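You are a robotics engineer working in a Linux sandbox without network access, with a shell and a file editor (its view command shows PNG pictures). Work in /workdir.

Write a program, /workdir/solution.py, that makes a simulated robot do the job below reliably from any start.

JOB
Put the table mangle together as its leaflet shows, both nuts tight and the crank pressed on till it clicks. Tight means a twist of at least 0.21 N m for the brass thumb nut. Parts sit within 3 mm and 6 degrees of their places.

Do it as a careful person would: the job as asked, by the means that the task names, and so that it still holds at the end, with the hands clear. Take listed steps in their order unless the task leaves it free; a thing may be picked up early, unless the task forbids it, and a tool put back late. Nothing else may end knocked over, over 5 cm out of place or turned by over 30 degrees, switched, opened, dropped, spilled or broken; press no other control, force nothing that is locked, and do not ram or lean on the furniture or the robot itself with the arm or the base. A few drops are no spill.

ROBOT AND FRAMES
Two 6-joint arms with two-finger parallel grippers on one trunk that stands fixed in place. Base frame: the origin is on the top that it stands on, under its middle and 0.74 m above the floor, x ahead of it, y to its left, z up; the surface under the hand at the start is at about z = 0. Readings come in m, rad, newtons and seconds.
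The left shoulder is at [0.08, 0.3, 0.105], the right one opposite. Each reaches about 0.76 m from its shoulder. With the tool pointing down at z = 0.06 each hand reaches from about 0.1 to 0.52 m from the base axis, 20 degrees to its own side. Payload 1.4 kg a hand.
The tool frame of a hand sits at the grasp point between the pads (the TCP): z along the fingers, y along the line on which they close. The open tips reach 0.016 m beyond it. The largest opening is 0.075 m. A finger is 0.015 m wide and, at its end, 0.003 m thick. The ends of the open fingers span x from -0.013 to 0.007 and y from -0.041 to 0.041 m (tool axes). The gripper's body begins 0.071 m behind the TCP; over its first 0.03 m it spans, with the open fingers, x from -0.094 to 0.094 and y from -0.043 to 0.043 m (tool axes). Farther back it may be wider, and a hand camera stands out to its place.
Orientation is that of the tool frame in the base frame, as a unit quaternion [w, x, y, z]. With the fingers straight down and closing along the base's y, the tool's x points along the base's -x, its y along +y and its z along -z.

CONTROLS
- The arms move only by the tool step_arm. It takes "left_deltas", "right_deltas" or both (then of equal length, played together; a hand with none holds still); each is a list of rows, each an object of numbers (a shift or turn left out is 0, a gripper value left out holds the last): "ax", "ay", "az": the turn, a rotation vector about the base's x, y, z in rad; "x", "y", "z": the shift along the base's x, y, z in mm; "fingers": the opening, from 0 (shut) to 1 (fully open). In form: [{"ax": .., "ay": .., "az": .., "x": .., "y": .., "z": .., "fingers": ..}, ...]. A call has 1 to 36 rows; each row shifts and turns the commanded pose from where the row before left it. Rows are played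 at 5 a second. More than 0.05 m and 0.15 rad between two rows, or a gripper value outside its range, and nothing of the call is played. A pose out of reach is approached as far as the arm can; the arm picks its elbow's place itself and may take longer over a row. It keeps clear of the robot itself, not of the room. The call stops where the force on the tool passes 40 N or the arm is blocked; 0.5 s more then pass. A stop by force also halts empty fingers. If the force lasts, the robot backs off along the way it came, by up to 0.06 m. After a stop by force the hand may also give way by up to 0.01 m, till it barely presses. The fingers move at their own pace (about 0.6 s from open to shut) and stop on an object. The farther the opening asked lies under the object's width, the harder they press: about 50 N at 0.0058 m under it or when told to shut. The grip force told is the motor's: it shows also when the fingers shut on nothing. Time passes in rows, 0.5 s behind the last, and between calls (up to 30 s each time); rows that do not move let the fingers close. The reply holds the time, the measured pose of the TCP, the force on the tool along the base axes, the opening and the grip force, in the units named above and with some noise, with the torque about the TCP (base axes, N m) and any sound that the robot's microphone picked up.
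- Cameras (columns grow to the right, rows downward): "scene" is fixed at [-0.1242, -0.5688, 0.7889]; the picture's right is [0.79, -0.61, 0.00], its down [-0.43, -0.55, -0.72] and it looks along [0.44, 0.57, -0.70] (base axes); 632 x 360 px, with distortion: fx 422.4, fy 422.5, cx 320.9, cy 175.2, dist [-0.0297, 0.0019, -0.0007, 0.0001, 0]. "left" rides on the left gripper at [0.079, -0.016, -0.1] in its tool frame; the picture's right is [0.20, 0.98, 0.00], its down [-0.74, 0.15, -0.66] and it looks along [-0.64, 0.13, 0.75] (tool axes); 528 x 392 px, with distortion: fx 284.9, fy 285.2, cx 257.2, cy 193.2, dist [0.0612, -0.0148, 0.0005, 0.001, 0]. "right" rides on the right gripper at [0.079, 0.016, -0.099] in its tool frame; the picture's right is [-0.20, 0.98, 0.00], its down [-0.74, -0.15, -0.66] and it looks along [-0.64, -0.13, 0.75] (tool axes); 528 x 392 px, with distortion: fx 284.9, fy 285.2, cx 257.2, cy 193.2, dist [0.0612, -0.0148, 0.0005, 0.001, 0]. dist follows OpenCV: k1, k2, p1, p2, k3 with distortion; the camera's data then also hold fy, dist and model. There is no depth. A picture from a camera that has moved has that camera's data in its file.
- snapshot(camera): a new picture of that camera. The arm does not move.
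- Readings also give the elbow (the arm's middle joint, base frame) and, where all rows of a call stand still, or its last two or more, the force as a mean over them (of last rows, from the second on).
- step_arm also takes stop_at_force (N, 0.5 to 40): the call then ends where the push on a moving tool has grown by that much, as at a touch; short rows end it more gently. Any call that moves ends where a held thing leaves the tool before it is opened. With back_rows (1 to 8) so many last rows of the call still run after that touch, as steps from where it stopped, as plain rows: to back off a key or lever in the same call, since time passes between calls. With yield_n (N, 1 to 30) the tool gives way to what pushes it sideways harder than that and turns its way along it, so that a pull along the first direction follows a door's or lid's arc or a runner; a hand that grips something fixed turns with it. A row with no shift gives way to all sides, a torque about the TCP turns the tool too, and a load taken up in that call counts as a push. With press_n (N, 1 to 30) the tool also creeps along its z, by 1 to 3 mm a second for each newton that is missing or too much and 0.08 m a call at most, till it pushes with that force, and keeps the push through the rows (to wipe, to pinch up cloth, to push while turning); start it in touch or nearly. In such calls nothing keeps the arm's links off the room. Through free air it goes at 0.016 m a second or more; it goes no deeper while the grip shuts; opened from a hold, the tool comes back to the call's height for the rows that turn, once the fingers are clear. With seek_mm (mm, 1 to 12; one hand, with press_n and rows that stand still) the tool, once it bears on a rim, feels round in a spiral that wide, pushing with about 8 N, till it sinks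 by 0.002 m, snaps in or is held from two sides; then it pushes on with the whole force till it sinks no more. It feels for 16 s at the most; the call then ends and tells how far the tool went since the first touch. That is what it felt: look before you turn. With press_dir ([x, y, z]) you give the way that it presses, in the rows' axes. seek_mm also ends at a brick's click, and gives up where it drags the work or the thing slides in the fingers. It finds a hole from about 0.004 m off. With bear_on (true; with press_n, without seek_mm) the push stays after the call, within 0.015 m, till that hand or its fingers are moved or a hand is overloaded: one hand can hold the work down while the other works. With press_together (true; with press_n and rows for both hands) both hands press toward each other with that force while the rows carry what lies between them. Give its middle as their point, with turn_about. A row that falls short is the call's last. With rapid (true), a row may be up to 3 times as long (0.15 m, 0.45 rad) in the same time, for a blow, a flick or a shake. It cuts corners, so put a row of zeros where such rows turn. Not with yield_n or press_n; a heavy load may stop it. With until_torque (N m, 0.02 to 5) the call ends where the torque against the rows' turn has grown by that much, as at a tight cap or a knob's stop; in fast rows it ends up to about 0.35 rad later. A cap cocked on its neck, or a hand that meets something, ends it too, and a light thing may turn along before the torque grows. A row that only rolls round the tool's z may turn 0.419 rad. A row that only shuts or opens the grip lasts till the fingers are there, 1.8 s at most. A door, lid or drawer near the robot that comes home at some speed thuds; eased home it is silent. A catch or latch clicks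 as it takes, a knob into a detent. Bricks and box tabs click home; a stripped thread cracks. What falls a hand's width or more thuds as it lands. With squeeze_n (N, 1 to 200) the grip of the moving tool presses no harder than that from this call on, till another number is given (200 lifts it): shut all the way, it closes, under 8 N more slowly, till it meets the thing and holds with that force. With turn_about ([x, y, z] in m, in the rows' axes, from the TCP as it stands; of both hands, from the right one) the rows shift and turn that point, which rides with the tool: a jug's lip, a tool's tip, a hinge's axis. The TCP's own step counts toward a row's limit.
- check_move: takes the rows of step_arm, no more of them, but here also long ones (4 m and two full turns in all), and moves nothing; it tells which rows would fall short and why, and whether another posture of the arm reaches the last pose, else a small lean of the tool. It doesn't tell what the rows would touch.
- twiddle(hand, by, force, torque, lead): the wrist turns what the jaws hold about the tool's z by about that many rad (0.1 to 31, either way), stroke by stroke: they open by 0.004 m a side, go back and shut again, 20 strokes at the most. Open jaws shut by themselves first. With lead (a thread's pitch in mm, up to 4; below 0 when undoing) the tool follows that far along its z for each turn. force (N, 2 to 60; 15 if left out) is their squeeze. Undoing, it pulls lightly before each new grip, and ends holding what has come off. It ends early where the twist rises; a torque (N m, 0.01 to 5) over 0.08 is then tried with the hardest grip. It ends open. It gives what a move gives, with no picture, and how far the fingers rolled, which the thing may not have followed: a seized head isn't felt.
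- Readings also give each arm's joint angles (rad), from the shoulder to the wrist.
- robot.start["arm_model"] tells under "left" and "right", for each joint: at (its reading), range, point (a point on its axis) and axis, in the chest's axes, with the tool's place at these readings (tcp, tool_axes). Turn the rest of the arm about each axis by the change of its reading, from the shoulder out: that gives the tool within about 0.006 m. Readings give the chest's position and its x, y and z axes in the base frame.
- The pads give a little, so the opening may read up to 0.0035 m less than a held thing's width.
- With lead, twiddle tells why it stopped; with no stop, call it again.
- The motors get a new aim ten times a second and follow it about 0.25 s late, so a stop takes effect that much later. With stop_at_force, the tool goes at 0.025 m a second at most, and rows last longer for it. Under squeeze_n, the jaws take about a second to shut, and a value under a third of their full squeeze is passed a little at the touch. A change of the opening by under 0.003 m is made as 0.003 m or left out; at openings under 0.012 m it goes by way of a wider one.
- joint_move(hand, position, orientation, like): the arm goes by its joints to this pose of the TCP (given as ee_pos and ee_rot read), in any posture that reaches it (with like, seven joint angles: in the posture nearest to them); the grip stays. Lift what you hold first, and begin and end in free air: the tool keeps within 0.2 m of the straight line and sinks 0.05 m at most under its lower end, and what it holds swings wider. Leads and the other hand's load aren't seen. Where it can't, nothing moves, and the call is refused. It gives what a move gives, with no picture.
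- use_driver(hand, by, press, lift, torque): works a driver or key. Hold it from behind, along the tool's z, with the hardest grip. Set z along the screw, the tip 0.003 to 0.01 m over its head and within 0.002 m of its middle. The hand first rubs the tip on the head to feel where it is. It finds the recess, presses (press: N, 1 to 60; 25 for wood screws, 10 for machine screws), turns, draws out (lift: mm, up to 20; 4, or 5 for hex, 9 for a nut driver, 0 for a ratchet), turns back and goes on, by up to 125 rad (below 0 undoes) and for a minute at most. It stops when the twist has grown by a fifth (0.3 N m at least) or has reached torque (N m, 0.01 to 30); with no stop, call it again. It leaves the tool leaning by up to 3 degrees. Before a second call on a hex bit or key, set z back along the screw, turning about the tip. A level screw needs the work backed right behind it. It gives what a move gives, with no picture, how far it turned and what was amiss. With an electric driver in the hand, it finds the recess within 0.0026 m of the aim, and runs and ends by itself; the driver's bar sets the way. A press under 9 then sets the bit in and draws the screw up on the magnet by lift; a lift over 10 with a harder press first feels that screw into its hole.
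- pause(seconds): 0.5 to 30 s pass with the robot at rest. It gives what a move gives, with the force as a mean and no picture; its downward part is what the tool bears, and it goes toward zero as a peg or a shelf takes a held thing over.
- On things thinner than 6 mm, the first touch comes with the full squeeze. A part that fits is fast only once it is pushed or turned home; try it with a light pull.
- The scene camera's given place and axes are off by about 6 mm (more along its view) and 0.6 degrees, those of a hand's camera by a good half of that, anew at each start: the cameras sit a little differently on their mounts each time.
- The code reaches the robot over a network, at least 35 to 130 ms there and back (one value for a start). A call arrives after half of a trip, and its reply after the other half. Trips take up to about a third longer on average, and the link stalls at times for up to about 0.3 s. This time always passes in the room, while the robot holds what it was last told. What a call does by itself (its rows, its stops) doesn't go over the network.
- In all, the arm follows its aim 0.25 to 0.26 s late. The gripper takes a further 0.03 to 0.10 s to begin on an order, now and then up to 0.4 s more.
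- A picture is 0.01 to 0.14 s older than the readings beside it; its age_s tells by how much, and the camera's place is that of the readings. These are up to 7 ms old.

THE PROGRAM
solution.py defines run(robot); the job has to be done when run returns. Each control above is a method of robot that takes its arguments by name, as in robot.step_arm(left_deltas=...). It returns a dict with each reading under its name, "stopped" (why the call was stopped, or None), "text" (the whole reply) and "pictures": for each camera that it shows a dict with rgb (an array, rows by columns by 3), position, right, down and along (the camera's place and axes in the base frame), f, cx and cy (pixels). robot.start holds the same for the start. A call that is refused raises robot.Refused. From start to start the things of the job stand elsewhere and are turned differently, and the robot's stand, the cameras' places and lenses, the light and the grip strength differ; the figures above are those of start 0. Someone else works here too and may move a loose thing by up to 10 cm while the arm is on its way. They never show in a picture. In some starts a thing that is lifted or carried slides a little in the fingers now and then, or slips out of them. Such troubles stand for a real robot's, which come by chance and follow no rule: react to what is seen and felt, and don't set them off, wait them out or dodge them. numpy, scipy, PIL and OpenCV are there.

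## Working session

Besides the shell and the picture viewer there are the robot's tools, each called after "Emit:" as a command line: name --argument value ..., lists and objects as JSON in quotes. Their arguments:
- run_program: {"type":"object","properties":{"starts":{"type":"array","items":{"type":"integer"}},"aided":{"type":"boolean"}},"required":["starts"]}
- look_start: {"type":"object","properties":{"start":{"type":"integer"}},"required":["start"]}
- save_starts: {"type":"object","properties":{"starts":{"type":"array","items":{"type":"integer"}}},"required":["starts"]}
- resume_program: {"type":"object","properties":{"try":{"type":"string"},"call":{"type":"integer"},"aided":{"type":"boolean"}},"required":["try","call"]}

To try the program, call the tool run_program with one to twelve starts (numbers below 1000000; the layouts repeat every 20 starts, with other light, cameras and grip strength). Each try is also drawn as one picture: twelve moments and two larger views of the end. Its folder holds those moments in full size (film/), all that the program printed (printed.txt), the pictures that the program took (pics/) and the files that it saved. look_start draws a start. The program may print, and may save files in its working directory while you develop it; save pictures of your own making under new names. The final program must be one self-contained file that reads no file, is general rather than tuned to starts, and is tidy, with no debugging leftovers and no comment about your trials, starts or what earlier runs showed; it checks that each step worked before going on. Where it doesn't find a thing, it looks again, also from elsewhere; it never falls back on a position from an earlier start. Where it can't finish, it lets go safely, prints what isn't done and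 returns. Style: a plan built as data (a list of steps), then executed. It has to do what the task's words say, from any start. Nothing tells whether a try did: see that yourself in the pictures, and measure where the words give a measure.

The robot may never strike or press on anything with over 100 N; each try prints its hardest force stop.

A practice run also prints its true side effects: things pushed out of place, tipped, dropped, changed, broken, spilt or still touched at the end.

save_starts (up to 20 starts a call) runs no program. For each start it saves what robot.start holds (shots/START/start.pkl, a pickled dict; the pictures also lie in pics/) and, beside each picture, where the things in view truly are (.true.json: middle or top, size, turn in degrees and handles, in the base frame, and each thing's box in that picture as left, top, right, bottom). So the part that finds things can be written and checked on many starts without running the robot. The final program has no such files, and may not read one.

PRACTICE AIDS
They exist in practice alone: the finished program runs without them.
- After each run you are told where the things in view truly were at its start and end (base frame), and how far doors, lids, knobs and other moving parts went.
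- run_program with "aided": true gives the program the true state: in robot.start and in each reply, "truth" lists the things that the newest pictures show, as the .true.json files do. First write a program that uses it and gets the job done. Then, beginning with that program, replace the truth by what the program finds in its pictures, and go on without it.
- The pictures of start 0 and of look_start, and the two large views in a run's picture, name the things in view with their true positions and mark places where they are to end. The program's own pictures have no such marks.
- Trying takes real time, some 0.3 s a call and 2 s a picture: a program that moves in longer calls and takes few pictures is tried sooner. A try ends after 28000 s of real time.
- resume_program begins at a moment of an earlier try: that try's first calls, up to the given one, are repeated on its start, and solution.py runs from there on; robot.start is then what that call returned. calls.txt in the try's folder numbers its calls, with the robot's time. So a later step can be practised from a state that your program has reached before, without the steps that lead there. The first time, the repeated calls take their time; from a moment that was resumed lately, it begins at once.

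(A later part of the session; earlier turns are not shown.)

View /workdir/v/a.png

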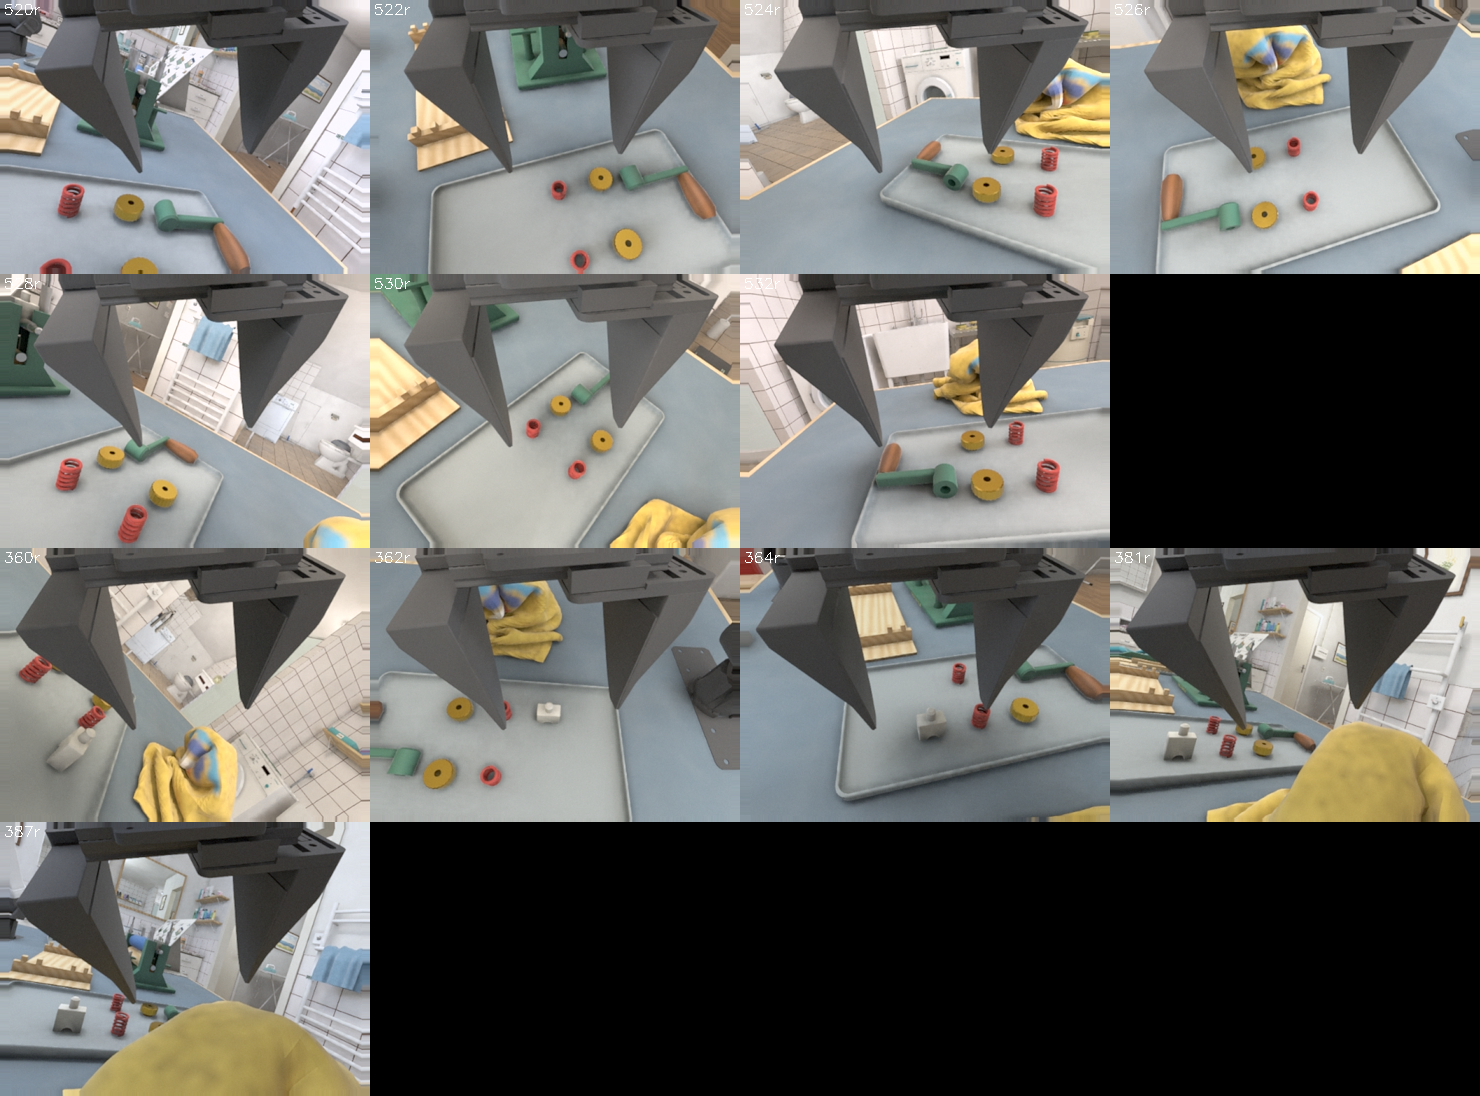

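```bash
cd /workdir; cat src/60_planning.py
```

```text
# ----------------------------------------------------------------------------
# Free space, routes and viewpoints
# ----------------------------------------------------------------------------

POLE_RADIUS = 75.0
FAR = 40.0


def box_distance(points, middle, half):
    out = np.abs(points - middle) - half
    return np.linalg.norm(np.maximum(out, 0), axis=-1) + np.minimum(out.max(-1), 0)


def leeway(arm, joints, gap):
    """How far the hand is from the zones round the arms' feet that the robot itself keeps it out of."""
    poses, balls = link_poses(np.eye(4), joints - arm.offsets), hand_balls(arm.name, round(gap))
    balls = balls[(balls[:, 3] > 7) | (np.arange(len(balls)) % 3 == 0)]
    centres = apply(poses[-1], balls[:, :3])
    feet = [box_distance(centres, (0, y, 0), (22, 82, 54)) for y in (0, -600 * SIDE[arm.name])]
    turret = box_distance(centres @ poses[0][:, :3, :3], (10, 0, 116), (37, 15, 28))
    return (np.min([*feet, turret], 0) - balls[:, 3] - 21).min(1)


def arm_balls(arm, joints, gap, load=None):
    """Centres (for each set of joint angles) and radii of the balls that fill an arm and its load."""
    poses = link_poses(arm.parent.local, joints)
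    groups = [(poses[k], balls) for k, balls in LINK_BALLS.items()] + [(poses[-1], hand_balls(arm.name, round(gap)))]
    if load is not None:
        groups.append((poses[-1], np.c_[load, np.full(len(load), 2.0)]))
    return (np.concatenate([apply(pose, balls[:, :3]) for pose, balls in groups], -2),
            np.concatenate([balls[:, 3] for _, balls in groups]))


class Space:
    """The free space of one arm among placed solids, zones to keep out of and the other arm."""

    def __init__(self, arm, placed, zones, other, other_postures):
        self.arm, self.zones = arm, zones
        points = [apply(pose, solid.surface) for solid, pose in placed]
        self.tree = cKDTree(np.vstack(points + [-1000 * Z]), balanced_tree=False, compact_nodes=False)
        centres, radii = arm_balls(other, np.atleast_2d(other_postures), other.gap)
        picks = (radii > 10) | (np.arange(len(radii)) % 6 == 0)
        bases = [apply(each.parent.local, BASE_BALLS[:, :3]) for each in (arm, other)]
        self.balls = np.vstack([*centres[:, picks], *bases])
        self.radii = np.r_[np.tile(radii[picks] + 20, len(centres)), BASE_BALLS[:, 3] + 5, BASE_BALLS[:, 3] + 14]

    def clearance(self, joints, gap, load=None, floor=0.0):
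        """The least room round the arm for each set of joint angles, up to FAR."""
        joints = np.atleast_2d(joints)
        centres, radii = arm_balls(self.arm, joints, gap, load)
        upper = len(LINK_BALLS[1])
        room = np.minimum(centres[..., 2] - floor, np.hypot(centres[..., 0], centres[..., 1]) - POLE_RADIUS)
        for zone in self.zones:
            room = np.minimum(room, zone.distance(centres))
        for group in (radii < 15, radii >= 15):
            near = self.tree.query(centres[:, group], distance_upper_bound=FAR + radii[group].max())[0]
            room[:, group] = np.minimum(room[:, group], near)
        room = np.minimum(np.minimum((room - radii).min(1), leeway(self.arm, joints, gap)), FAR)
        picks = np.flatnonzero((radii > 10) | (np.arange(len(radii)) % 6 == 0))
        picks = picks[picks >= upper + len(LINK_BALLS[2])]
        outer = centres[:, picks]
        between = cdist(outer.reshape(-1, 3), self.balls).reshape(*outer.shape[:2], -1) - self.radii
        own = np.linalg.norm(outer[:, :, None] - centres[:, None, :upper], axis=3) - radii[:upper] - 14
        return np.minimum(room, (np.minimum(between.min(2), own.min(2)) - radii[picks]).min(1))

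    def passable(self, a, b, gap, load, margins):
        """Is the straight way between two postures clear? Near an end its own margin will do."""
        length = (np.abs(b - a) * LEVER).sum()
        parts = spread(0, 1, 12 / max(length, 1))
        needed = np.minimum(margins[1], np.minimum(margins[0] + 0.15 * length * parts,
                                                   margins[2] + 0.15 * length * (1 - parts)))
        joints = a + np.outer(parts, b - a)
        return all((self.clearance(joints[k::5], gap, load) >= needed[k::5]).all()
                   for k in (2, 0, 4, 1, 3) if k < len(parts))

    def route(self, start, goal, gap, load=None, margin=16.0):
        """Postures to pass through on a clear way, or None."""
        first, last = np.minimum(self.clearance(np.array([start, goal]), gap, load) - 1, margin)
        if self.passable(start, goal, gap, load, (first, margin, last)):
            return [goal]
        generator = np.random.default_rng(0)
        tools = link_poses(self.arm.parent.local, np.array([start, goal]))[-1]
        for scatter in (0.1, 0.2, 0.35, 0.55):
            ends = []
            for end, tool, least in ((start, tools[0], first), (goal, tools[1], last)):
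                lifts = generator.uniform(0, 0.7, (60, 1)) * (0, -0.7, 0, -0.6, 0, 0)
                ways = np.vstack([end + lifts + scatter * generator.normal(size=(60, 6)),
                                  [self.arm.solve(shift(z=up) @ tool) for up in (30, 60, 100)]])
                ways = ways[self.arm.room(ways) > 0.04]
                ways = ways[self.clearance(ways, gap, load) > margin]
                ways = ways[np.argsort(np.abs((ways - end) * LEVER).sum(1))]
                clear = (way for way in ways[:25] if self.passable(end, way, gap, load, (least, margin, margin)))
                ends.append([end] + [way for way, _ in zip(clear, range(8))])
            pairs = sorted(((a, b) for a in ends[0] for b in ends[1]),
                           key=lambda pair: np.abs(np.diff([start, *pair, goal], axis=0) * LEVER).sum())
            for a, b in pairs:
                if self.passable(a, b, gap, load, (first if a is start else margin, margin, last if b is goal else margin)):
                    return [way for way in (a, b) if way is not start and way is not goal] + [goal]
        return None


def joint_path(arm, start, postures, pace=1.0):
    """Joint angles row by row through the postures, easing in and out."""
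    points = np.array([start, *postures])
    fine = np.vstack([np.linspace(a, b, 40, endpoint=False) for a, b in zip(points, points[1:])] + [points[-1:]])
    tools = link_poses(arm.parent.local, fine)[-1]
    steps = np.array([apart(a, b) for a, b in zip(tools, tools[1:])]) / (36 * pace, 0.11 * pace)
    effort = np.r_[0, np.cumsum(np.maximum(steps.max(1), np.abs(np.diff(fine, axis=0)).max(1) / (0.14 * pace)) + 1e-9)]
    count = int(math.ceil(effort[-1])) + 2
    speeds = np.minimum(1, np.minimum(np.arange(count) + 0.6, np.arange(count)[::-1] + 0.4) / 1.6)
    marks = np.cumsum(speeds) / speeds.sum() * effort[-1]
    return np.stack([np.interp(marks, effort, column) for column in fine.T], 1)


def viewpoints(arm, target, distances):
    """Joint angles from which the camera sees a point just beyond the fingertips, or beside them."""
    rays = [(unit([0, -0.2, 1]), 15), (unit([-0.6, -0.3, 1]), 40), (unit([0.6, -0.3, 1]), 40)]
    rolls = np.array([turn(Z, roll) @ turn(unit(np.cross(ray, Z)), math.acos(ray[2]))
                      for ray, step in rays for roll in np.arange(0, 360, step) * DEG]) @ inverse(arm.camera.local)
    eyes = np.array([shift(*target) @ turn(Z, bearing) @ turn(Y, (90 + dip) * DEG) @ shift(z=-distance)
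                     for bearing in np.arange(0, 360, 15) * DEG for dip in (12, 25, 40, 55, 70) for distance in distances])
    joints = arm.solve(eyes[:, None] @ rolls)
    return joints[(arm.room(joints) > 0.08) & (np.abs(joints[..., 0]) < 2.1)]


@lru_cache(maxsize=None)
def open_sight(hand):
    """On a grid of directions from the camera: which of them pass the open fingers and the palm."""
    flat = np.stack(np.meshgrid(np.arange(-45, 46), np.arange(-33, 34), indexing="ij"), -1).reshape(-1, 2) / 50
    back = inverse(camera_mount(hand))
    depth = cast_all([(fingers_solid(FULL_GAP), back), (OWN_PALM, back)], unit(np.c_[flat, np.ones(len(flat))]))[0]
    passing = np.isinf(depth).reshape(91, 67).astype(np.uint8)
    return cv2.erode(passing, np.ones((7, 7)), borderType=cv2.BORDER_CONSTANT, borderValue=0).astype(bool)


def unhidden(hand, seen):
    """Which points, in the camera's frame, show well inside the picture and beside the fingers."""
    cells = np.clip(np.round(50 * seen[..., :2] / np.maximum(seen[..., 2:], 1)) + (45, 33), 0, (90, 66)).astype(int)
    return open_sight(hand)[cells[..., 0], cells[..., 1]] & (seen[..., 2] > 40)


def sharpness(doubt, marks, eyes, shown):
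    """How well a body's marks would be known after seeing those that show from each eye, on a log scale."""
    slopes = np.array([np.c_[np.eye(3), np.cross(np.eye(3), mark).T] for mark in marks])
    squares = slopes.swapaxes(1, 2) @ slopes
    rays = marks - eyes[:, None]
    weights = shown / (0.2 + (0.005 * np.linalg.norm(rays, axis=2)) ** 2) / 2
    along = np.einsum("mna,nai->mni", unit(rays), slopes)
    information = np.einsum("mn,nij->mij", weights, squares) - (along * weights[..., None]).swapaxes(1, 2) @ along
    left = np.linalg.inv(np.eye(6) + doubt @ information) @ doubt
    return -0.5 * np.log(np.einsum("mij,ji->m", left, squares.mean(0)))
```

```bash
cd /workdir; cat src/65_grasping.py
```

```text
# ----------------------------------------------------------------------------
# Kinds of parts, their seats in the frame, and the choice of grasps
# ----------------------------------------------------------------------------

PAD = 8.0
LIFT = 40.0
OPENING = 15.0
UNFIT = 99.0

# The pads close along `line` on `width`, at the distance `back` before `centre` as the tool comes. In a pinch
# that `swivels` the part can turn between the pads.
Pinch = namedtuple("Pinch", "centre line width cost back swivels", defaults=(0.0, 0.0, False))
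Grasp = namedtuple("Grasp", "tool width cost swivels")
Hold = namedtuple("Hold", "cost arm grasp pose joints attitude", defaults=(0,))


class Kind:
    """A sort of part: its shape, the turns that leave it alike, how it can lie and where it can be pinched."""

    def __init__(self, name, solid, colour, pinches, ups=(Z,), axis=Z, order=1, flips=False, squeeze=25.0, weight=0.2):
        self.name, self.solid, self.colour, self.squeeze, self.weight = name, solid, colour, squeeze, weight
        self.axis, self.order, self.flips, self.middle = axis, order, flips, solid.surface.mean(0)
        self.size = np.ptp(solid.corners, axis=0).max()
        self.ends = [np.eye(4), shift(*self.middle) @ turn(X, math.pi) @ shift(*-self.middle)][:1 + flips]
        self.alike = np.array([end @ turn(axis, 2 * math.pi * k / order) for end in self.ends for k in range(order)])
        self.load = thinned(solid.surface, max(5.0, self.size / 24))
        self.rests = [self.resting(unit(up)) for up in ups]
        self.grasps = [grasp for pinch in pinches for grasp in self.grasps_for(pinch)]
        self.tools = np.array([grasp.tool for grasp in self.grasps])

    def resting(self, up):
        """The pose in which the part lies on the origin with one of its directions pointing up."""
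        pose = turn(unit(np.cross(up, Z)) if abs(up[2]) < 1 else X, math.acos(up[2])) @ shift(*-self.middle)
        return shift(z=-apply(pose, self.solid.surface)[:, 2].min()) @ pose

    def headings(self, rest, step):
        """The turns about the vertical that give unlike poses of a lying part."""
        upright = abs((rest[:3, :3] @ self.axis)[2]) > 0.99
        return np.arange(0, 360 / (self.order if upright else 1), step) * DEG

    def tilt_step(self, pinch):
        return 5 if pinch.swivels else 15 if pinch.back or self.axis[1] else 7.5 if self.size < 100 else 5

    def grasps_for(self, pinch):
        balls, ahead = hand_balls("left", pinch.width + 8), across(pinch.line)[0]
        for side in BOTH:
            level = shift(*pinch.centre)
            level[:3, :3] = np.array([np.cross(side * pinch.line, ahead), side * pinch.line, ahead]).T
            for tilt in np.arange(0, 360, self.tilt_step(pinch)) * DEG:
                tool = level @ turn(Y, tilt) @ shift(z=-PAD - pinch.back)
                if (self.solid.distance(apply(tool, balls[:, :3])) - balls[:, 3]).min() > 2:
                    yield Grasp(tool, pinch.width, pinch.cost, pinch.swivels)

    def nearest(self, pose, like):
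        """Of the poses that are as good as `pose`, the one that is nearest to `like`."""
        pose = min(pose @ self.alike, key=lambda other: apart(other, like)[1])
        if self.order > 2:
            u, v = across(self.axis)
            seen = pose[:3, :3].T @ like[:3, :3]
            return pose @ turn(self.axis, math.atan2(v @ seen @ u - u @ seen @ v, u @ seen @ u + v @ seen @ v))
        return pose


def roller_kind(name, solid, colour, weight):
    return Kind(name, solid, colour, [Pinch((0, 0, 0), X, 44)], axis=Y, order=24, squeeze=200, weight=weight)


def slider_kind(name, solid, colour, top, middle, ups, weight):
    pinches = [Pinch((0, 0, top), Y, 15), Pinch((0, 0, middle), Y, 15, 0.25, 6), Pinch((0, 0, middle), X, 27, 0.25, 6)]
    return Kind(name, solid, colour, pinches, ups, order=2, weight=weight)


FRAMES = Kind("frame", FRAME, "green", [], order=2)
LADEN_RESTS = Kind("roller rest", LADEN_REST, "wood", [])
BEARINGS = slider_kind("bearing", BEARING, "metal", 20.5, 11, (Z, Y, X, -Z), 0.6)
BLOCKS = slider_kind("pressure block", BLOCK, "cream", 24, 16, (Z, Y, X), 0.2)
SPRINGS = Kind("spring", SPRING, "red", [Pinch((0, 0, 17), Y, 16.3), Pinch((0, 0, 14), Y, 16.3, 0.2, 5)], (Z, X),
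               order=24, flips=True)
NUTS = Kind("nut", NUT, "metal", [Pinch((0, 0, 14.5), Y, 28), Pinch((0, 0, 11), Y, 28, 0.25, 3),
                                  Pinch((0, 0, 7), Y, 28, 0.3)], (Z, -Z, X, (0.65, 0, 0.76)), order=24)
WOOD_ROLLERS = roller_kind("wooden roller", WOOD_ROLLER, "wood", 4.0)
RUBBER_ROLLERS = roller_kind("rubber roller", RUBBER_ROLLER, "blue", 5.5)
BEAMS = Kind("top beam", BEAM, "green", [Pinch((0, y, z), X, width, cost + abs(y) / 150) for y in (-20, 0, 20)
                                         for z, width, cost in ((21, 13.6, 0), (10.5, 60, 0.05))],
             order=2, squeeze=200, weight=4.0)
BOARDS = Kind("feed board", BOARD, "wood", [Pinch((19.25, y, z), X, 11.5, abs(y) / 300 + (z - 20) / 30)
                                            for y in (-50, -25, 0, 25, 50) for z in (20, 24)], squeeze=200, weight=0.7)
CRANKS = Kind("crank", CRANK, "green", [Pinch(HANDLE, X, 19, 0, 1, True), Pinch((0, -7, 0), X, 22, 0.1, 1),
                                        Pinch((32, -20, 0), Y, 8, 0.1, 1)], (Z, -Z), squeeze=200, weight=0.8)
ROLLERS = (WOOD_ROLLERS, RUBBER_ROLLERS)


class Part(Body):
    """One of the mangle's parts: loose on the table, in a hand or in a seat of the frame."""

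    def __init__(self, kind):
        super().__init__(kind.name, kind.solid, np.eye(4))
        self.kind, self.seat, self.setbacks = kind, None, np.zeros((2, len(kind.grasps)))

    @property
    def middle(self):
        return apply(self.placed(), self.kind.middle)

    def wobble(self, sigma):
        """The covariance of errors along and about the parent's axes, turning about the pads or the middle."""
        back = inverse(self.local)
        pivot = apply(back, PAD * Z) if isinstance(self.parent, Arm) else self.kind.middle
        carry = np.kron(np.eye(2), back[:3, :3])
        carry[:3, 3:] = np.cross(pivot, back[:3, :3].T).T
        return carry @ np.diag(sigma ** 2) @ carry.T

    def straying(self):
        """The covariance of a move that the part may have made unnoticed."""
        if isinstance(self.parent, Arm):
            return self.wobble(sigmas((4, 0.3, 4), (0.6, 9, 0.6)))
        if self.seat is not None:
            return self.wobble(sigmas(1 + 5 * np.abs(self.seat.out), (3, 3, 1)))
        return self.wobble(sigmas((5, 5, 0.05), (0.02, 0.02, min(10.0, 400 / self.kind.size))))


# A seat is a pose in the frame. The part goes in against `out`, in one of the `attitudes`. Along that way it
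# waits at `hover`, meets the frame at `entry`, is safely in from `enough` on and is let go at `release`.
@dataclass(eq=False)
class Seat:
    pose: np.ndarray
    attitudes: list
    out: np.ndarray
    hover: float
    entry: float
    enough: float
    release: float
    play: float


# A way of holding a part as it goes in, and the shifts that the hand has to make once it is in.
Attitude = namedtuple("Attitude", "pose cost onward", defaults=((),))

BEARING_Z, WOOD_Z, RUBBER_Z, BLOCK_Z, THREAD_Z, TIGHT_Z = 34.0, 58.0, 102.0, 102.0, 171.5, 165.0


def seat_at(pose, heights, leans=(0,), lean_axis=Y, play=1.1):
    attitudes = [Attitude(pose @ turn(unit(lean_axis), lean * DEG), 0.05 * abs(lean)) for lean in leans]
    return Seat(pose, attitudes, Z, *np.array(heights) - pose[2, 3], play)


def bearing_seat(side):
    return seat_at(shift(0, side * POST_Y, BEARING_Z), POST_TOP + np.array([40, 0, -4, -8]))


def roller_seat(z):
    return seat_at(shift(z=z), (STUD_TOP + 25, POST_TOP + 22, z + 4, z), play=2.0)


def block_seat(side):
    return seat_at(shift(0, side * POST_Y, BLOCK_Z), POST_TOP + np.array([40, 0, -5, -11]))


def spring_seat(side):
    return seat_at(shift(0, side * POST_Y, BLOCK_Z + 26.5), BLOCK_Z + np.array([62, 38, 33, 27.5]))


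def nut_seat(side):
    return seat_at(shift(-side * STUD_X, side * POST_Y, THREAD_Z), STUD_TOP + np.array([12, 0, -3, -6]), play=0.6)


def board_seat(side):
    pose = turn(Z, (1 - side) * math.pi / 2) @ shift(PIN_X + 4, 0, SHELF_TOP)
    return seat_at(pose, PIN_TOP + np.array([13, 1, -4, -9]), (0, 2, 4, 6, 8))


def beam_seat():
    return seat_at(shift(z=PILLAR_TOP), STUD_TOP + np.array([8, 0, -3, -24]), range(0, -13, -2), (-STUD_X, POST_Y, 0))


def crank_seat():
    """The crank goes on with its arm about level, and is then let down by its handle till it hangs."""
    hanging, attitudes = shift(0, -146, RUBBER_Z) @ turn(Y, math.pi / 2), []
    for angle in np.array([-105, -90, -75, -60, 60, 75, 90, 105]) * DEG:
        arc = [apply(hanging @ turn(Y, part * angle), HANDLE) for part in np.linspace(1, 0, 5)]
        attitudes.append(Attitude(hanging @ turn(Y, angle), 0.3 * abs(abs(angle) - math.pi / 2), arc[1:] - arc[0]))
    return Seat(hanging, attitudes, -Y, 30, 16, 8, 2, 0.8)


def strain(joints, room, tools):
    """The cost of a posture that is near the joints' limits or has the tool far from upright."""
    leaning = np.arccos(np.clip(-tools[..., 2, 2], -1, 1))
    cost = 1.2 * np.clip(1 - room / 0.22, 0, 1) ** 2 + 0.15 * leaning ** 2 + 0.03 * np.abs(joints[..., 4:]).sum(-1)
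    return np.where(room > 0.045, cost + 0.3, UNFIT)


def holds(space, kind, pose, way, floor=0.0, opening=OPENING, wanted=None):
    """For each grasp the best hold with which the arm can move a part from a pose by each shift of a way."""
    arm = space.arm
    indices = np.arange(len(kind.grasps)) if wanted is None else wanted
    poses = pose @ kind.alike
    tools = poses[:, None] @ kind.tools[indices]
    joints = np.array([arm.solve(shift(*step) @ tools) for step in way])
    costs = strain(joints[0], arm.room(joints).min(0), tools)
    costs[np.abs(np.nan_to_num(joints[0] - joints[-1])).max(-1) > 1.0] = UNFIT
    found = {}
    for column in np.flatnonzero((costs < UNFIT).any(0)):
        grasp = kind.grasps[indices[column]]
        rows = [row for row in np.argsort(costs[:, column])[:12] if costs[row, column] < UNFIT]
        gap = min(grasp.width + opening, FULL_GAP)
        clear = space.clearance(joints[:, rows, column].reshape(-1, 6), gap, floor=floor).reshape(len(way), -1).min(0)
        total = np.where(clear > 0.3, costs[rows, column] + 0.4 * np.clip(1 - clear / 4, 0, 1) ** 2 + grasp.cost, UNFIT)
        if total.min() < UNFIT:
            row = rows[total.argmin()]
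            found[indices[column]] = Hold(total.min(), arm, grasp, poses[row], joints[:, row, column])
    return found


def bottom(kind, pose):
    return apply(pose, kind.solid.surface)[:, 2].min()


def lifting_holds(space, kind, pose, wanted=None):
    return holds(space, kind, pose, [0 * Z, LIFT * Z], bottom(kind, pose), wanted=wanted)


def seating_holds(space, kind, frame, seat):
    found = {}
    for attitude, (pose, cost, onward) in enumerate(seat.attitudes):
        way = [seat.release * seat.out, *onward, seat.entry * seat.out, seat.hover * seat.out]
        wanted = np.flatnonzero([grasp.swivels or not len(onward) for grasp in kind.grasps])
        for index, hold in holds(space, kind, frame @ pose, way @ frame[:3, :3].T, opening=6, wanted=wanted).items():
            if index not in found or hold.cost + cost < found[index].cost:
                found[index] = hold._replace(cost=hold.cost + cost, attitude=attitude)
    return found


def hold_costs(kind, found):
    return np.array([found[index].cost if index in found else UNFIT for index in range(len(kind.grasps))])


def rough_costs(arm, kind, rest, spots):
    """For a part lying at each spot: the cost of each grasp, going by the arm's joints and the table alone."""
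    costs = np.full((len(spots), len(kind.grasps)), UNFIT)
    for index, grasp in enumerate(kind.grasps):
        tools, balls = rest @ kind.alike @ grasp.tool, hand_balls(arm.name, grasp.width + OPENING)
        tools = tools[(apply(tools, balls[:, :3])[..., 2] - balls[:, 3]).min(1) > 0.3]
        if len(tools):
            tools = spots[:, None] @ tools
            joints = np.array([arm.solve(shift(z=up) @ tools) for up in (0, LIFT)])
            costs[:, index] = strain(joints[0], arm.room(joints).min(0), tools).min(1) + grasp.cost
    return costs


def cheapest_chain(first, between, last, most=3):
    """The cheapest sequence of grasps, and of the resting places between them, from costs by grasp."""
    reach, trail, best = first, [], (UNFIT, [], [])
    for _ in range(most + 1):
        total = reach + last
        if total.min() < best[0]:
            grasps, places = [total.argmin()], []
            for put_with, taken_at in trail[::-1]:
                places.insert(0, taken_at[grasps[0]])
                grasps.insert(0, put_with[places[0]])
            best = total.min(), grasps, places
        if not len(between):
            break
        down = reach + between
        up = down.min(1)[:, None] + between
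        trail.append((down.argmin(1), up.argmin(0)))
        reach = up.min(0)
    return best
```

```bash
cd /workdir; export OMP_NUM_THREADS=1; grep -n -i "crank\|HANDLE" src/20_models.py; sed -n '/STEP 19/,/TROUBLE #1090/p' runs/023_start2/log.txt | grep -v "frame sup\|match\|^  File\|^    [a-z~^]\|Traceback\|^$\|run_path\|^   *[~^]" | cut -c1-150 | head -50; cat dev/sf.py
```

```text
11:HANDLE = np.array([62.0, -53, 0])
66:def crank_solid():
68:    handle = [Rod((62, -start, 0), (62, -end, 0), radius, "handle")
71:                  bore(0 * Y, Y, 4.6), *handle], 1.8)
80:FRAME, REST, BEAM, BOARD, CRANK = frame_solid(), rest_solid(), beam_solid(), board_solid(), crank_solid()
STEP 19 fit the crank #1058 t1832
      play #1059 l 27 off [-0.2 -0.6  0.3] dq [-1.89  0.2  -0.47  0.41 -2.18 -0.19] push [ 1 -1 -1  1 -1 -1] c [-0.06 -0.08 -0.12  0.25  0.41  0.95] w
      play #1060 r 13 off [0.3 2.6 0.6] dq [ 0.09 -0.44  0.96 -0.83 -0.68 -0.14] push [-1  1 -1  1  1  1] c [ 0.02 -0.05  0.07 -0.04  0.37  0.12] w [0
      play #1061 r 1 off [-0.2  1.2 -0.5] dq [ 0.05 -0.06  0.29 -0.16 -0.21 -0.11] push [-1  1 -1  1  1  1] c [ 0.04 -0.06  0.02 -0.03  0.44  0.15] w 
       tried crank [ 461.5 -260.1   12.9] [ 0.   0.  -4.4] sup 0.50 bonus 0.47
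       tried crank [ 457.9 -283.8   13. ] [177.2 -31.5  -0. ] sup 0.14 bonus 0.31
       tried crank [ 461.5 -260.    12.4] [-0.  -0.1 -4.3] sup 0.50 bonus 0.36
   SIGHT #1062 right 0.4s [('crank', '0.97', (461, -260, 12))]
    #1062 r crank sup 0.52 n 311 fit [ 0.2 -0.2  0.2] [-0.4 -0.3 -0.3] d 298
  PLAN 0.9 R [] w19 pick 25/0.17 seat 25/0.20
      play #1064 r 9 off [-0.6 -3.5  0.7] dq [-0.4  -0.53  0.69 -0.52  0.17 -0.01] push [ 1  1 -1  1  1 -1] c [ 0.22  0.07 -0.02  0.07  0.33  0.17] w 
      play #1065 r 1 off [-1.  -0.9 -0.3] dq [-0.21  0.04  0.11  0.18 -0.21 -0.12] push [ 1  1 -1  1 -1 -1] c [ 0.25  0.05 -0.06  0.01  0.42  0.19] w 
    #1066 r crank sup 0.42 n 286 fit [-0.1 -0.9  4. ] [-0.4  0.1  0.8] d 191
      play #1067 r 2 off [-0.7 -0.9  0.6] dq [-0.11 -0.37  0.48 -0.21  0.11  0.28] push [ 1  1  1 -1  1 -1] c [ 0.25  0.12 -0.12  0.02  0.38  0.09] w 
    #1068 r crank sup 0.40 n 290 fit [ 1.  -0.3  1.6] [-0.5  0.1  0.1] d 175
      play #1069 r 3 off [-0.  -0.1  0.3] dq [ 0.06 -0.02 -0.13  0.17  0.24  0.2 ] push [ 1  1  1 -1  1 -1] c [ 0.2   0.13 -0.11 -0.01  0.37  0.03] w 
    #1070 r crank sup 0.40 n 289 fit [0.  0.6 0. ] [-0.4  0.  -0.1] d 158
      play #1071 r 1 off [ 0.6  0.2 -0.8] dq [-0.    0.37 -0.4   0.2  -0.17 -0.06] push [ 1  1  1 -1 -1 -1] c [ 0.21  0.08 -0.07 -0.02  0.41  0.04] w 
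TROUBLE #1073 fit the crank: the fingers did not close on the crank as they should 
      play #1075 r 5 off [ 1.1  0.1 -1.4] dq [ 0.06  0.31 -0.26 -0.13  0.03 -0.11] push [-1 -1 -1  1 -1  1] c [ 0.21  0.08 -0.07 -0.02  0.41  0.04] w 
      play #1076 r 8 off [-0.8 -2.2 -2. ] dq [-0.29  0.45 -0.25  0.41  0.05 -0.05] push [ 1 -1  1  1  1 -1] c [ 0.29 -0.09 -0.13 -0.14  0.35  0.07] w 
       tried crank [ 459.6 -262.1   12.9] [ 0.  0. -4.] sup 0.58 bonus 0.49
       tried crank [ 456.7 -301.9   13. ] [179.9  -6.   -0. ] sup 0.23 bonus 0.36
       tried crank [ 459.3 -261.5   15.3] [-0.3 -0.  -3.7] sup 0.58 bonus 0.36
   SIGHT #1078 right 0.4s [('crank', '1.07', (459, -262, 12))]
    #1078 r crank sup 0.60 n 321 fit [-0.2  0.3  1.3] [ 0.2 -0.1  0.2] d 200
  PLAN 1.1 R [] w19 pick 30/0.13 seat 33/0.53
      play #1080 r 26 off [1.7 0.1 1.3] dq [ 0.27  0.04 -0.49 -0.03  0.6   0.21] push [-1  1 -1 -1 -1 -1] c [ 0.13 -0.04 -0.01 -0.07  0.08  0.05] w [0
    #1081 r crank sup 0.50 n 291 fit [0.4 0.5 2.1] [ 0.3 -0.6 -1.7] d 205
      play #1082 r 3 off [ 0.4 -0.2  0.8] dq [ 0.14 -0.08 -0.12 -0.    0.43  0.07] push [-1 -1  1 -1 -1  1] c [ 0.02  0.    0.04 -0.08 -0.09  0.03] w 
    #1083 r crank sup 0.49 n 275 fit [ 0.3 -0.5  0.6] [ 0.2 -0.9 -0.6] d 198
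      play #1084 r 3 off [0.7 0.1 1.5] dq [ 0.07  0.14 -0.6   0.42  0.11  0.05] push [-1  1  1 -1 -1  1] c [-0.    0.01  0.13 -0.13 -0.12  0.02] w [0.
    #1085 r crank sup 0.44 n 255 fit [ 0.2 -1.2 -0.2] [-0.   0.7 -0.1] d 191
      play #1086 r 1 off [-1.2  0.3 -1.4] dq [ 0.09 -0.1   0.46 -0.28  0.21  0.4 ] push [-1  1  1 -1 -1  1] c [-0.05  0.01  0.06 -0.11 -0.17  0.01] w 
      play #1087 r 1 off [0.6 0.3 0.3] dq [ 0.09 -0.09  0.05 -0.25  0.09  0.4 ] push [-1  1 -1  1 -1 -1] c [-0.04  0.03  0.06 -0.06 -0.18 -0.1 ] w [0.
      play #1088 r 1 off [-0.1  0.4 -0.1] dq [ 0.09  0.35 -0.61  0.6   0.12 -0.04] push [-1  1 -1  1 -1 -1] c [-0.06 -0.01  0.11 -0.13 -0.2  -0.1 ] w 
TROUBLE #1090 fit the crank: the fingers did not close on the crank as they should 
# sf.py run cols scale half n_name ... : show fits, cropped round the body
exec(open('/workdir/dev/lib.py').read())
def sol(k): return globals()[k] if isinstance(k,str) else fingers_solid(round(k,1))
def load(run,key):
    d=pickle.load(open(f'{run}/fits/{key}.pkl','rb'));shot=Shot(pickle.load(open(f'{run}/fits/{key.split("_")[0]}.pic','rb')))
    return d,shot,sol(d['solid']),[(sol(k),T) for k,T in d['others']]
if __name__=='__main__':
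  run=glob.glob('/workdir/runs/'+sys.argv[1]+'*')[0];cols,sc,half=int(sys.argv[2]),float(sys.argv[3]),int(sys.argv[4]);ims=[]
  for key in sys.argv[5:]:
    plain=key.endswith('-');key=key.rstrip('-')
    key=key if '_' in key else [f.split('/')[-1][:-4] for f in sorted(glob.glob(f'{run}/fits/{key}_*.pkl'),key=lambda f:'frame' in f)][0]
    d,shot,so,others=load(run,key);e=visible_edges(shot,so,d['pose'],others,3000)
    c=np.clip(shot.size-shot.project(apply(d['pose'],so.corners.mean(0))),half,shot.size-half) if half else None
    im=draw(shot,[] if plain else [e],sc,None if c is None else (*(c-half),*(c+half)))
    cv2.putText(im,'%s %.2f'%(key,d['sup']),(3,14),0,.5,(255,255,255));ims.append(im)
  tile(ims,cols)
```

```bash
cd /workdir; export OMP_NUM_THREADS=1; sed -n 66,72p src/20_models.py; tail -n +1 runs/023_start2/calls.txt | sed -n 1070,1075p | cut -c1-200; python3 dev/sf.py 023_start2 3 2.4 100 1062 1070 1078 1085 1070- 1085-; ls runs/023_start2/film | head -20
```

```text
def crank_solid():
    """The origin is the mouth of the bore, which opens toward y; the arm points along x."""
    handle = [Rod((62, -start, 0), (62, -end, 0), radius, "handle")
              for start, end, radius in ((24, 40, 7.4), (40, 66, 9.6), (66, 76, 8.2))]
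    return Solid([Rod(0 * Y, -24 * Y, 11, "green"), box((0, 68), (-16, -24), (-5.6, 5.6), "green"),
                  bore(0 * Y, Y, 4.6), *handle], 1.8)

1070 1852.8 s snapshot
1071 1854.4 s step_arm
1072 1860.3 s step_arm
1073 1861.5 s step_arm
1074 1862.7 s step_arm
1075 1864.3 s step_arm
00_0s.png
01_67s.png
02_112s.png
03_215s.png
04_336s.png
05_469s.png
06_721s.png
07_948s.png
08_1175s.png
09_1450s.png
10_1694s.png
11_2045s.png
```

View /workdir/v/a.png

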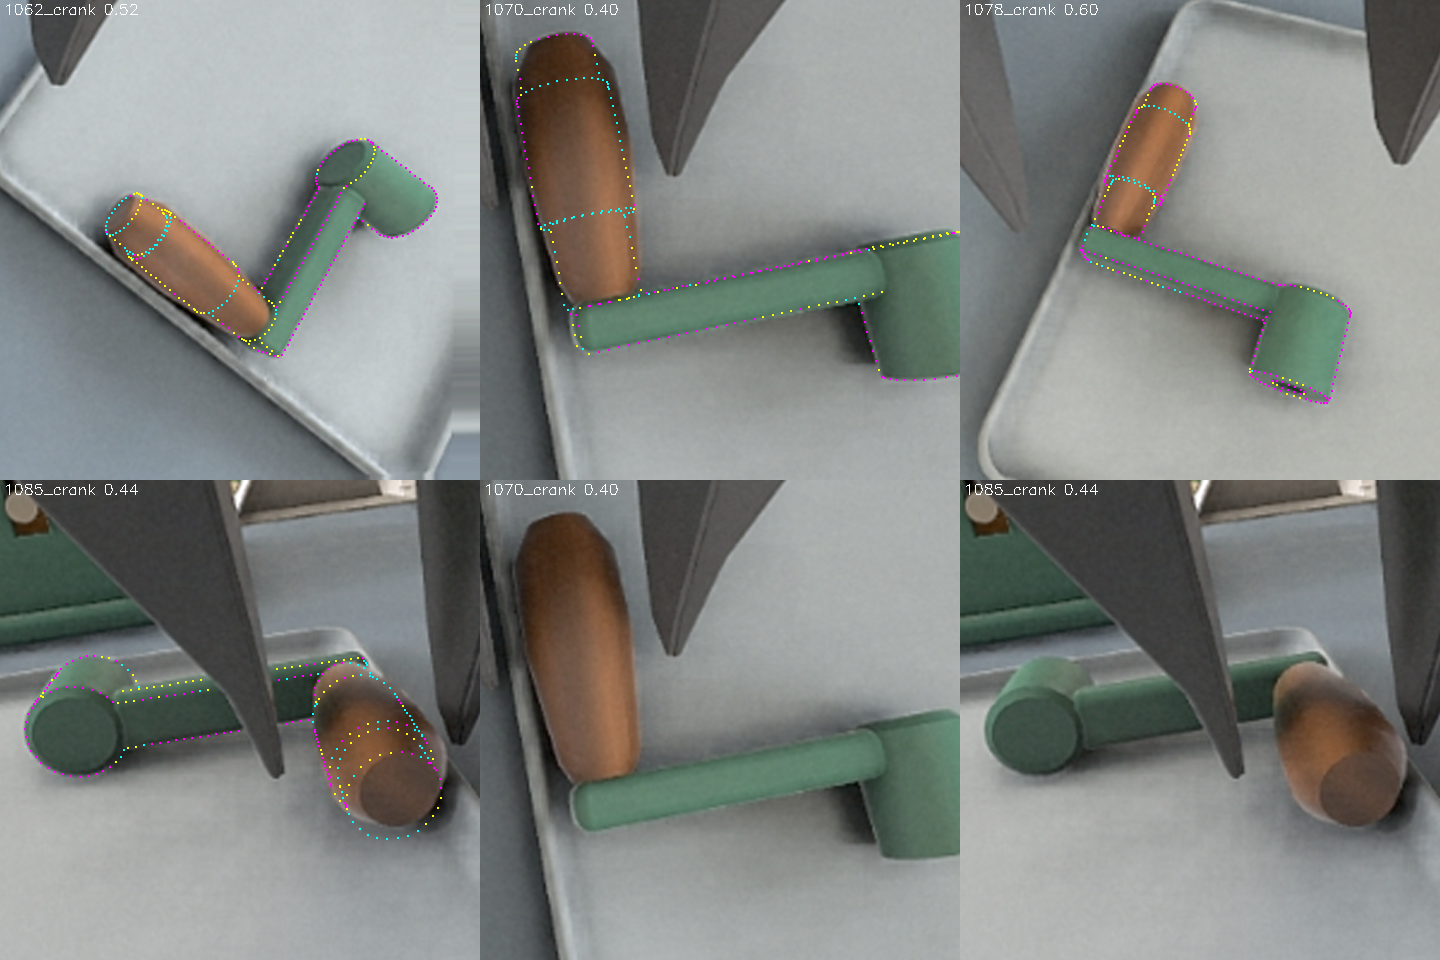

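```bash
cd /workdir; sed -n '/^class Hull/,/^class Solid/p' src/10_geometry.py; sed -n '/^def visible_edges/,/^def edge_profiles/p' src/30_vision.py; sed -n '/^class Solid/,/^def cast_all/p' src/10_geometry.py | head -70
```

```text
class Hull:
    """A convex polyhedron; a blended one has no edges that show."""

    def __init__(self, corners, colour, blended=False):
        self.corners, self.colour, self.blended = np.array(corners, float), colour, blended
        planes = []
        for plane in ConvexHull(self.corners).equations:
            if not any(np.abs(plane - known).max() < 1e-4 for known in planes):
                planes.append(plane)
        self.planes = np.array(planes)

    def moved(self, pose):
        return Hull(apply(pose, self.corners), self.colour, self.blended)

    def distance(self, points):
        return (points @ self.planes[:, :3].T + self.planes[:, 3]).max(-1)

    def entry(self, eye, rays):
        """Where each ray enters the piece (inf: nowhere)."""
        rate = rays @ self.planes[:, :3].T
        height = self.planes[:, :3] @ eye + self.planes[:, 3] + SKIN
        reach = -height / np.where(np.abs(rate) < 1e-9, 1e-9, rate)
        near = np.where(rate < 0, reach, -np.inf).max(1)
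        far = np.where(rate >= 0, reach, np.inf).min(1)
        return np.where((near < far) & (near > 0), near, np.inf)

    def creases(self, spacing):
        """Points on the edges and the edges' directions."""
        on = np.abs(self.corners @ self.planes[:, :3].T + self.planes[:, 3]) < 1e-3
        points, tangents = [], []
        for i, j in zip(*np.triu_indices(len(self.corners), 1)):
            side = self.corners[j] - self.corners[i]
            if (on[i] & on[j]).sum() >= 2 and np.linalg.norm(side) > 1.5:
                count = max(1, int(np.linalg.norm(side) / spacing))
                points.append(self.corners[i] + np.outer((np.arange(count) + 0.5) / count, side))
                tangents.append(np.tile(unit(side), (count, 1)))
        return np.vstack(points), np.vstack(tangents)

    def surface(self, spacing):
        points = [self.creases(spacing)[0], self.corners]
        for plane in self.planes:
            face = self.corners[np.abs(self.corners @ plane[:3] + plane[3]) < 1e-3]
            axes = np.array(across(plane[:3]))
            spans = [spread(side.min(), side.max(), spacing) for side in axes @ face.T]
            grid = np.stack(np.meshgrid(*spans), -1).reshape(-1, 2) @ axes - plane[3] * plane[:3]
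            points.append(grid[self.distance(grid) < 0.01])
        return np.vstack(points)


class Rod:
    """A round bar from a to b; a blended one has no rims that show."""

    def __init__(self, a, b, radius, colour, blended=False):
        self.a, self.b = np.array(a, float), np.array(b, float)
        self.radius, self.colour, self.blended = radius, colour, blended
        self.length = np.linalg.norm(self.b - self.a)
        self.axis = (self.b - self.a) / self.length
        u, v = across(self.axis)
        self.corners = np.array([end + radius * (i * u + j * v) for end in (self.a, self.b)
                                 for i in (-1, 1) for j in (-1, 1)])

    def moved(self, pose):
        return Rod(apply(pose, self.a), apply(pose, self.b), self.radius, self.colour, self.blended)

    def distance(self, points):
        along = (points - self.a) @ self.axis
        radial = np.linalg.norm(points - self.a - along[..., None] * self.axis, axis=-1)
        return np.maximum(radial - self.radius, np.abs(along - self.length / 2) - self.length / 2)

    def entry(self, eye, rays):
        start, rate = (eye - self.a) @ self.axis, rays @ self.axis
        offset, flat = eye - self.a - start * self.axis, rays - np.outer(rate, self.axis)
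        a, b = (flat * flat).sum(1) + 1e-12, flat @ offset
        square = b * b - a * (offset @ offset - (self.radius - SKIN) ** 2)
        root = np.sqrt(np.maximum(square, 0))
        rate = np.where(np.abs(rate) < 1e-9, 1e-9, rate)
        ends = (SKIN - start) / rate, (self.length - SKIN - start) / rate
        near = np.maximum((-b - root) / a, np.minimum(*ends))
        far = np.minimum((-b + root) / a, np.maximum(*ends))
        return np.where((square > 0) & (near < far) & (near > 0), near, np.inf)

    def creases(self, spacing):
        rims = [circle(end, self.axis, self.radius, spacing) for end in (self.a, self.b)]
        return np.vstack([rim[0] for rim in rims]), np.vstack([rim[1] for rim in rims])

    def surface(self, spacing):
        rings = [(self.a + self.axis * along, self.radius) for along in spread(0, self.length, spacing)]
        rings += [(end, radius) for end in (self.a, self.b) for radius in np.arange(0.1, self.radius, spacing)]
        return np.vstack([circle(centre, self.axis, radius, spacing)[0] for centre, radius in rings])

    def outline(self, eye, spacing):
        """Points on the two lines where the bar turns away from the eye."""
        offset = eye - self.a - ((eye - self.a) @ self.axis) * self.axis
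        cosine = self.radius / max(np.linalg.norm(offset), 1e-6)
        if cosine > 0.9:
            return np.zeros((0, 3))
        toward, side = unit(offset), np.cross(self.axis, unit(offset))
        count = max(2, int(self.length / spacing))
        line = self.a + np.outer((np.arange(count) + 0.5) / count, self.b - self.a)
        sine = math.sqrt(1 - cosine ** 2)
        return np.vstack([line + self.radius * (cosine * toward + s * sine * side) for s in (-1, 1)])


def circle(centre, axis, radius, spacing):
    u, v = across(axis)
    angles = np.linspace(0, 2 * math.pi, max(14, int(2 * math.pi * radius / spacing)), endpoint=False)
    cos, sin = np.cos(angles)[:, None], np.sin(angles)[:, None]
    return centre + radius * (cos * u + sin * v), cos * v - sin * u


def box(xs, ys, zs, colour, blended=False):
    return Hull([(x, y, z) for x in xs for y in ys for z in zs], colour, blended)


def prism(profile, ys, colour):
    """A profile in x and z, drawn out along y."""
    return Hull([(x, y, z) for x, z in profile for y in ys], colour)


def bore(centre, axis, radius):
    """The mouth of a hole, as a dark disc that lies in the face."""
    centre, axis = np.array(centre, float), np.array(axis, float)
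    return Rod(centre - 0.5 * axis, centre + 0.05 * axis, radius, "hole")


class Solid:
def visible_edges(shot, solid, pose, others=(), most=700, guard=2.5):
    """The edges of a solid that show, with the colours to be expected on their two sides."""
    points, tangents, owners = solid.edges(inverse(pose)[:3, 3])
    seen = apply(pose, points)
    pixels = shot.project(seen)
    along = shot.project(seen + 0.1 * tangents @ pose[:3, :3].T) - pixels
    distance = np.linalg.norm(seen, axis=1)
    foreshortening = np.linalg.norm(along, axis=1) * distance / (0.1 * shot.focal[0])
    rows = np.flatnonzero(shot.shows(seen) & (foreshortening > 0.25))
    rows = rows[cast_all([(solid, pose)], unit(seen[rows]))[0] > distance[rows] - 0.4]
    normals = unit(along[rows][:, ::-1] * (1, -1))

    def beside(gap):
        return shot.rays(np.vstack([pixels[rows] - gap * normals, pixels[rows] + gap * normals]))

    if len(others) and len(rows):
        free = (cast_all(others, beside(guard))[0].reshape(2, -1) > distance[rows] - 1.0).all(0)
        rows, normals = rows[free], normals[free]
    if len(rows) > most:
        pick = np.random.default_rng(0).permutation(len(rows))[:most]
        rows, normals = rows[pick], normals[pick]
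    inner, outer = cast_all([(solid, pose), *others], beside(1.8))[1].reshape(2, -1)
    real = (inner != outer) | ~solid.blended[owners[rows]]
    rows = rows[real]
    return Edges(points[rows], owners[rows], pixels[rows], normals[real], inner[real], outer[real])


def edge_profiles(shot, edges, reach):
class Solid:
    """A rigid thing: its pieces, and points on the edges that can show in a picture."""

    def __init__(self, pieces, spacing):
        self.pieces, self.spacing = pieces, spacing
        self.colours = np.array([piece.colour for piece in pieces] + [""])
        self.blended = np.array([piece.blended for piece in pieces])
        self.corners = np.vstack([piece.corners for piece in pieces])
        self.middles = np.array([piece.corners.mean(0) for piece in pieces])
        self.radii = np.array([np.linalg.norm(piece.corners - middle, axis=1).max()
                               for piece, middle in zip(pieces, self.middles)])
        found = [self._open_creases(index) for index in range(len(pieces))]
        self.points, self.tangents, self.owners = (np.concatenate(part) for part in zip(*found))

    def _open_creases(self, index):
        """A piece's edges without those that are buried or lie in a flat face."""
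        piece = self.pieces[index]
        points, tangents = piece.creases(self.spacing)
        if piece.blended:
            keep = np.zeros(len(points), bool)
        elif piece.colour == "hole":
            keep = (points - piece.a) @ piece.axis > piece.length / 2
        else:
            u = unit(np.cross(tangents, (0.31, 0.57, 0.76)))
            v = np.cross(tangents, u)
            ring = np.stack([points + 0.3 * (math.cos(a) * u + math.sin(a) * v)
                             for a in np.linspace(0.1, 0.1 + 2 * math.pi, 24, endpoint=False)], 1)
            filled = (self.distance(ring) < 0.02).mean(1)
            keep = (filled < 0.8) & (np.abs(filled - 0.5) > 0.14)
        return points[keep], tangents[keep], np.full(keep.sum(), index)

    @cached_property
    def surface(self):
        return thinned(np.vstack([piece.surface(2.5) for piece in self.pieces]), 1.8)

    @cached_property
    def marks(self):
        """A few points, far apart, that stand for the whole."""
        marks = [self.points[0]]
        for _ in range(23):
            marks.append(self.points[cdist(self.points, marks).min(1).argmax()])
        return np.array(marks)

    def distance(self, points):
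        return np.min([piece.distance(points) for piece in self.pieces], 0)

    def cast(self, eye, rays):
        """For unit rays: how far to the first piece, and which it is (-1: none)."""
        depth, which = np.full(len(rays), np.inf), np.full(len(rays), -1)
        offsets = self.middles - eye
        passing = (offsets ** 2).sum(1) - (rays @ offsets.T) ** 2 < self.radii ** 2
        for index in np.flatnonzero(passing.any(0)):
            rows = np.flatnonzero(passing[:, index])
            entry = self.pieces[index].entry(eye, rays[rows])
            nearer = entry < depth[rows]
            depth[rows[nearer]], which[rows[nearer]] = entry[nearer], index
        return depth, which

    def edges(self, eye):
        """Points, directions and pieces of all edges and outlines, seen or hidden."""
        found = [(self.points, self.tangents, self.owners)]
        for index, piece in enumerate(self.pieces):
            if isinstance(piece, Rod) and piece.length > 2:
                line = piece.outline(eye, self.spacing)
                found.append((line, np.tile(piece.axis, (len(line), 1)), np.full(len(line), index)))
        return (np.concatenate(part) for part in zip(*found))
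```

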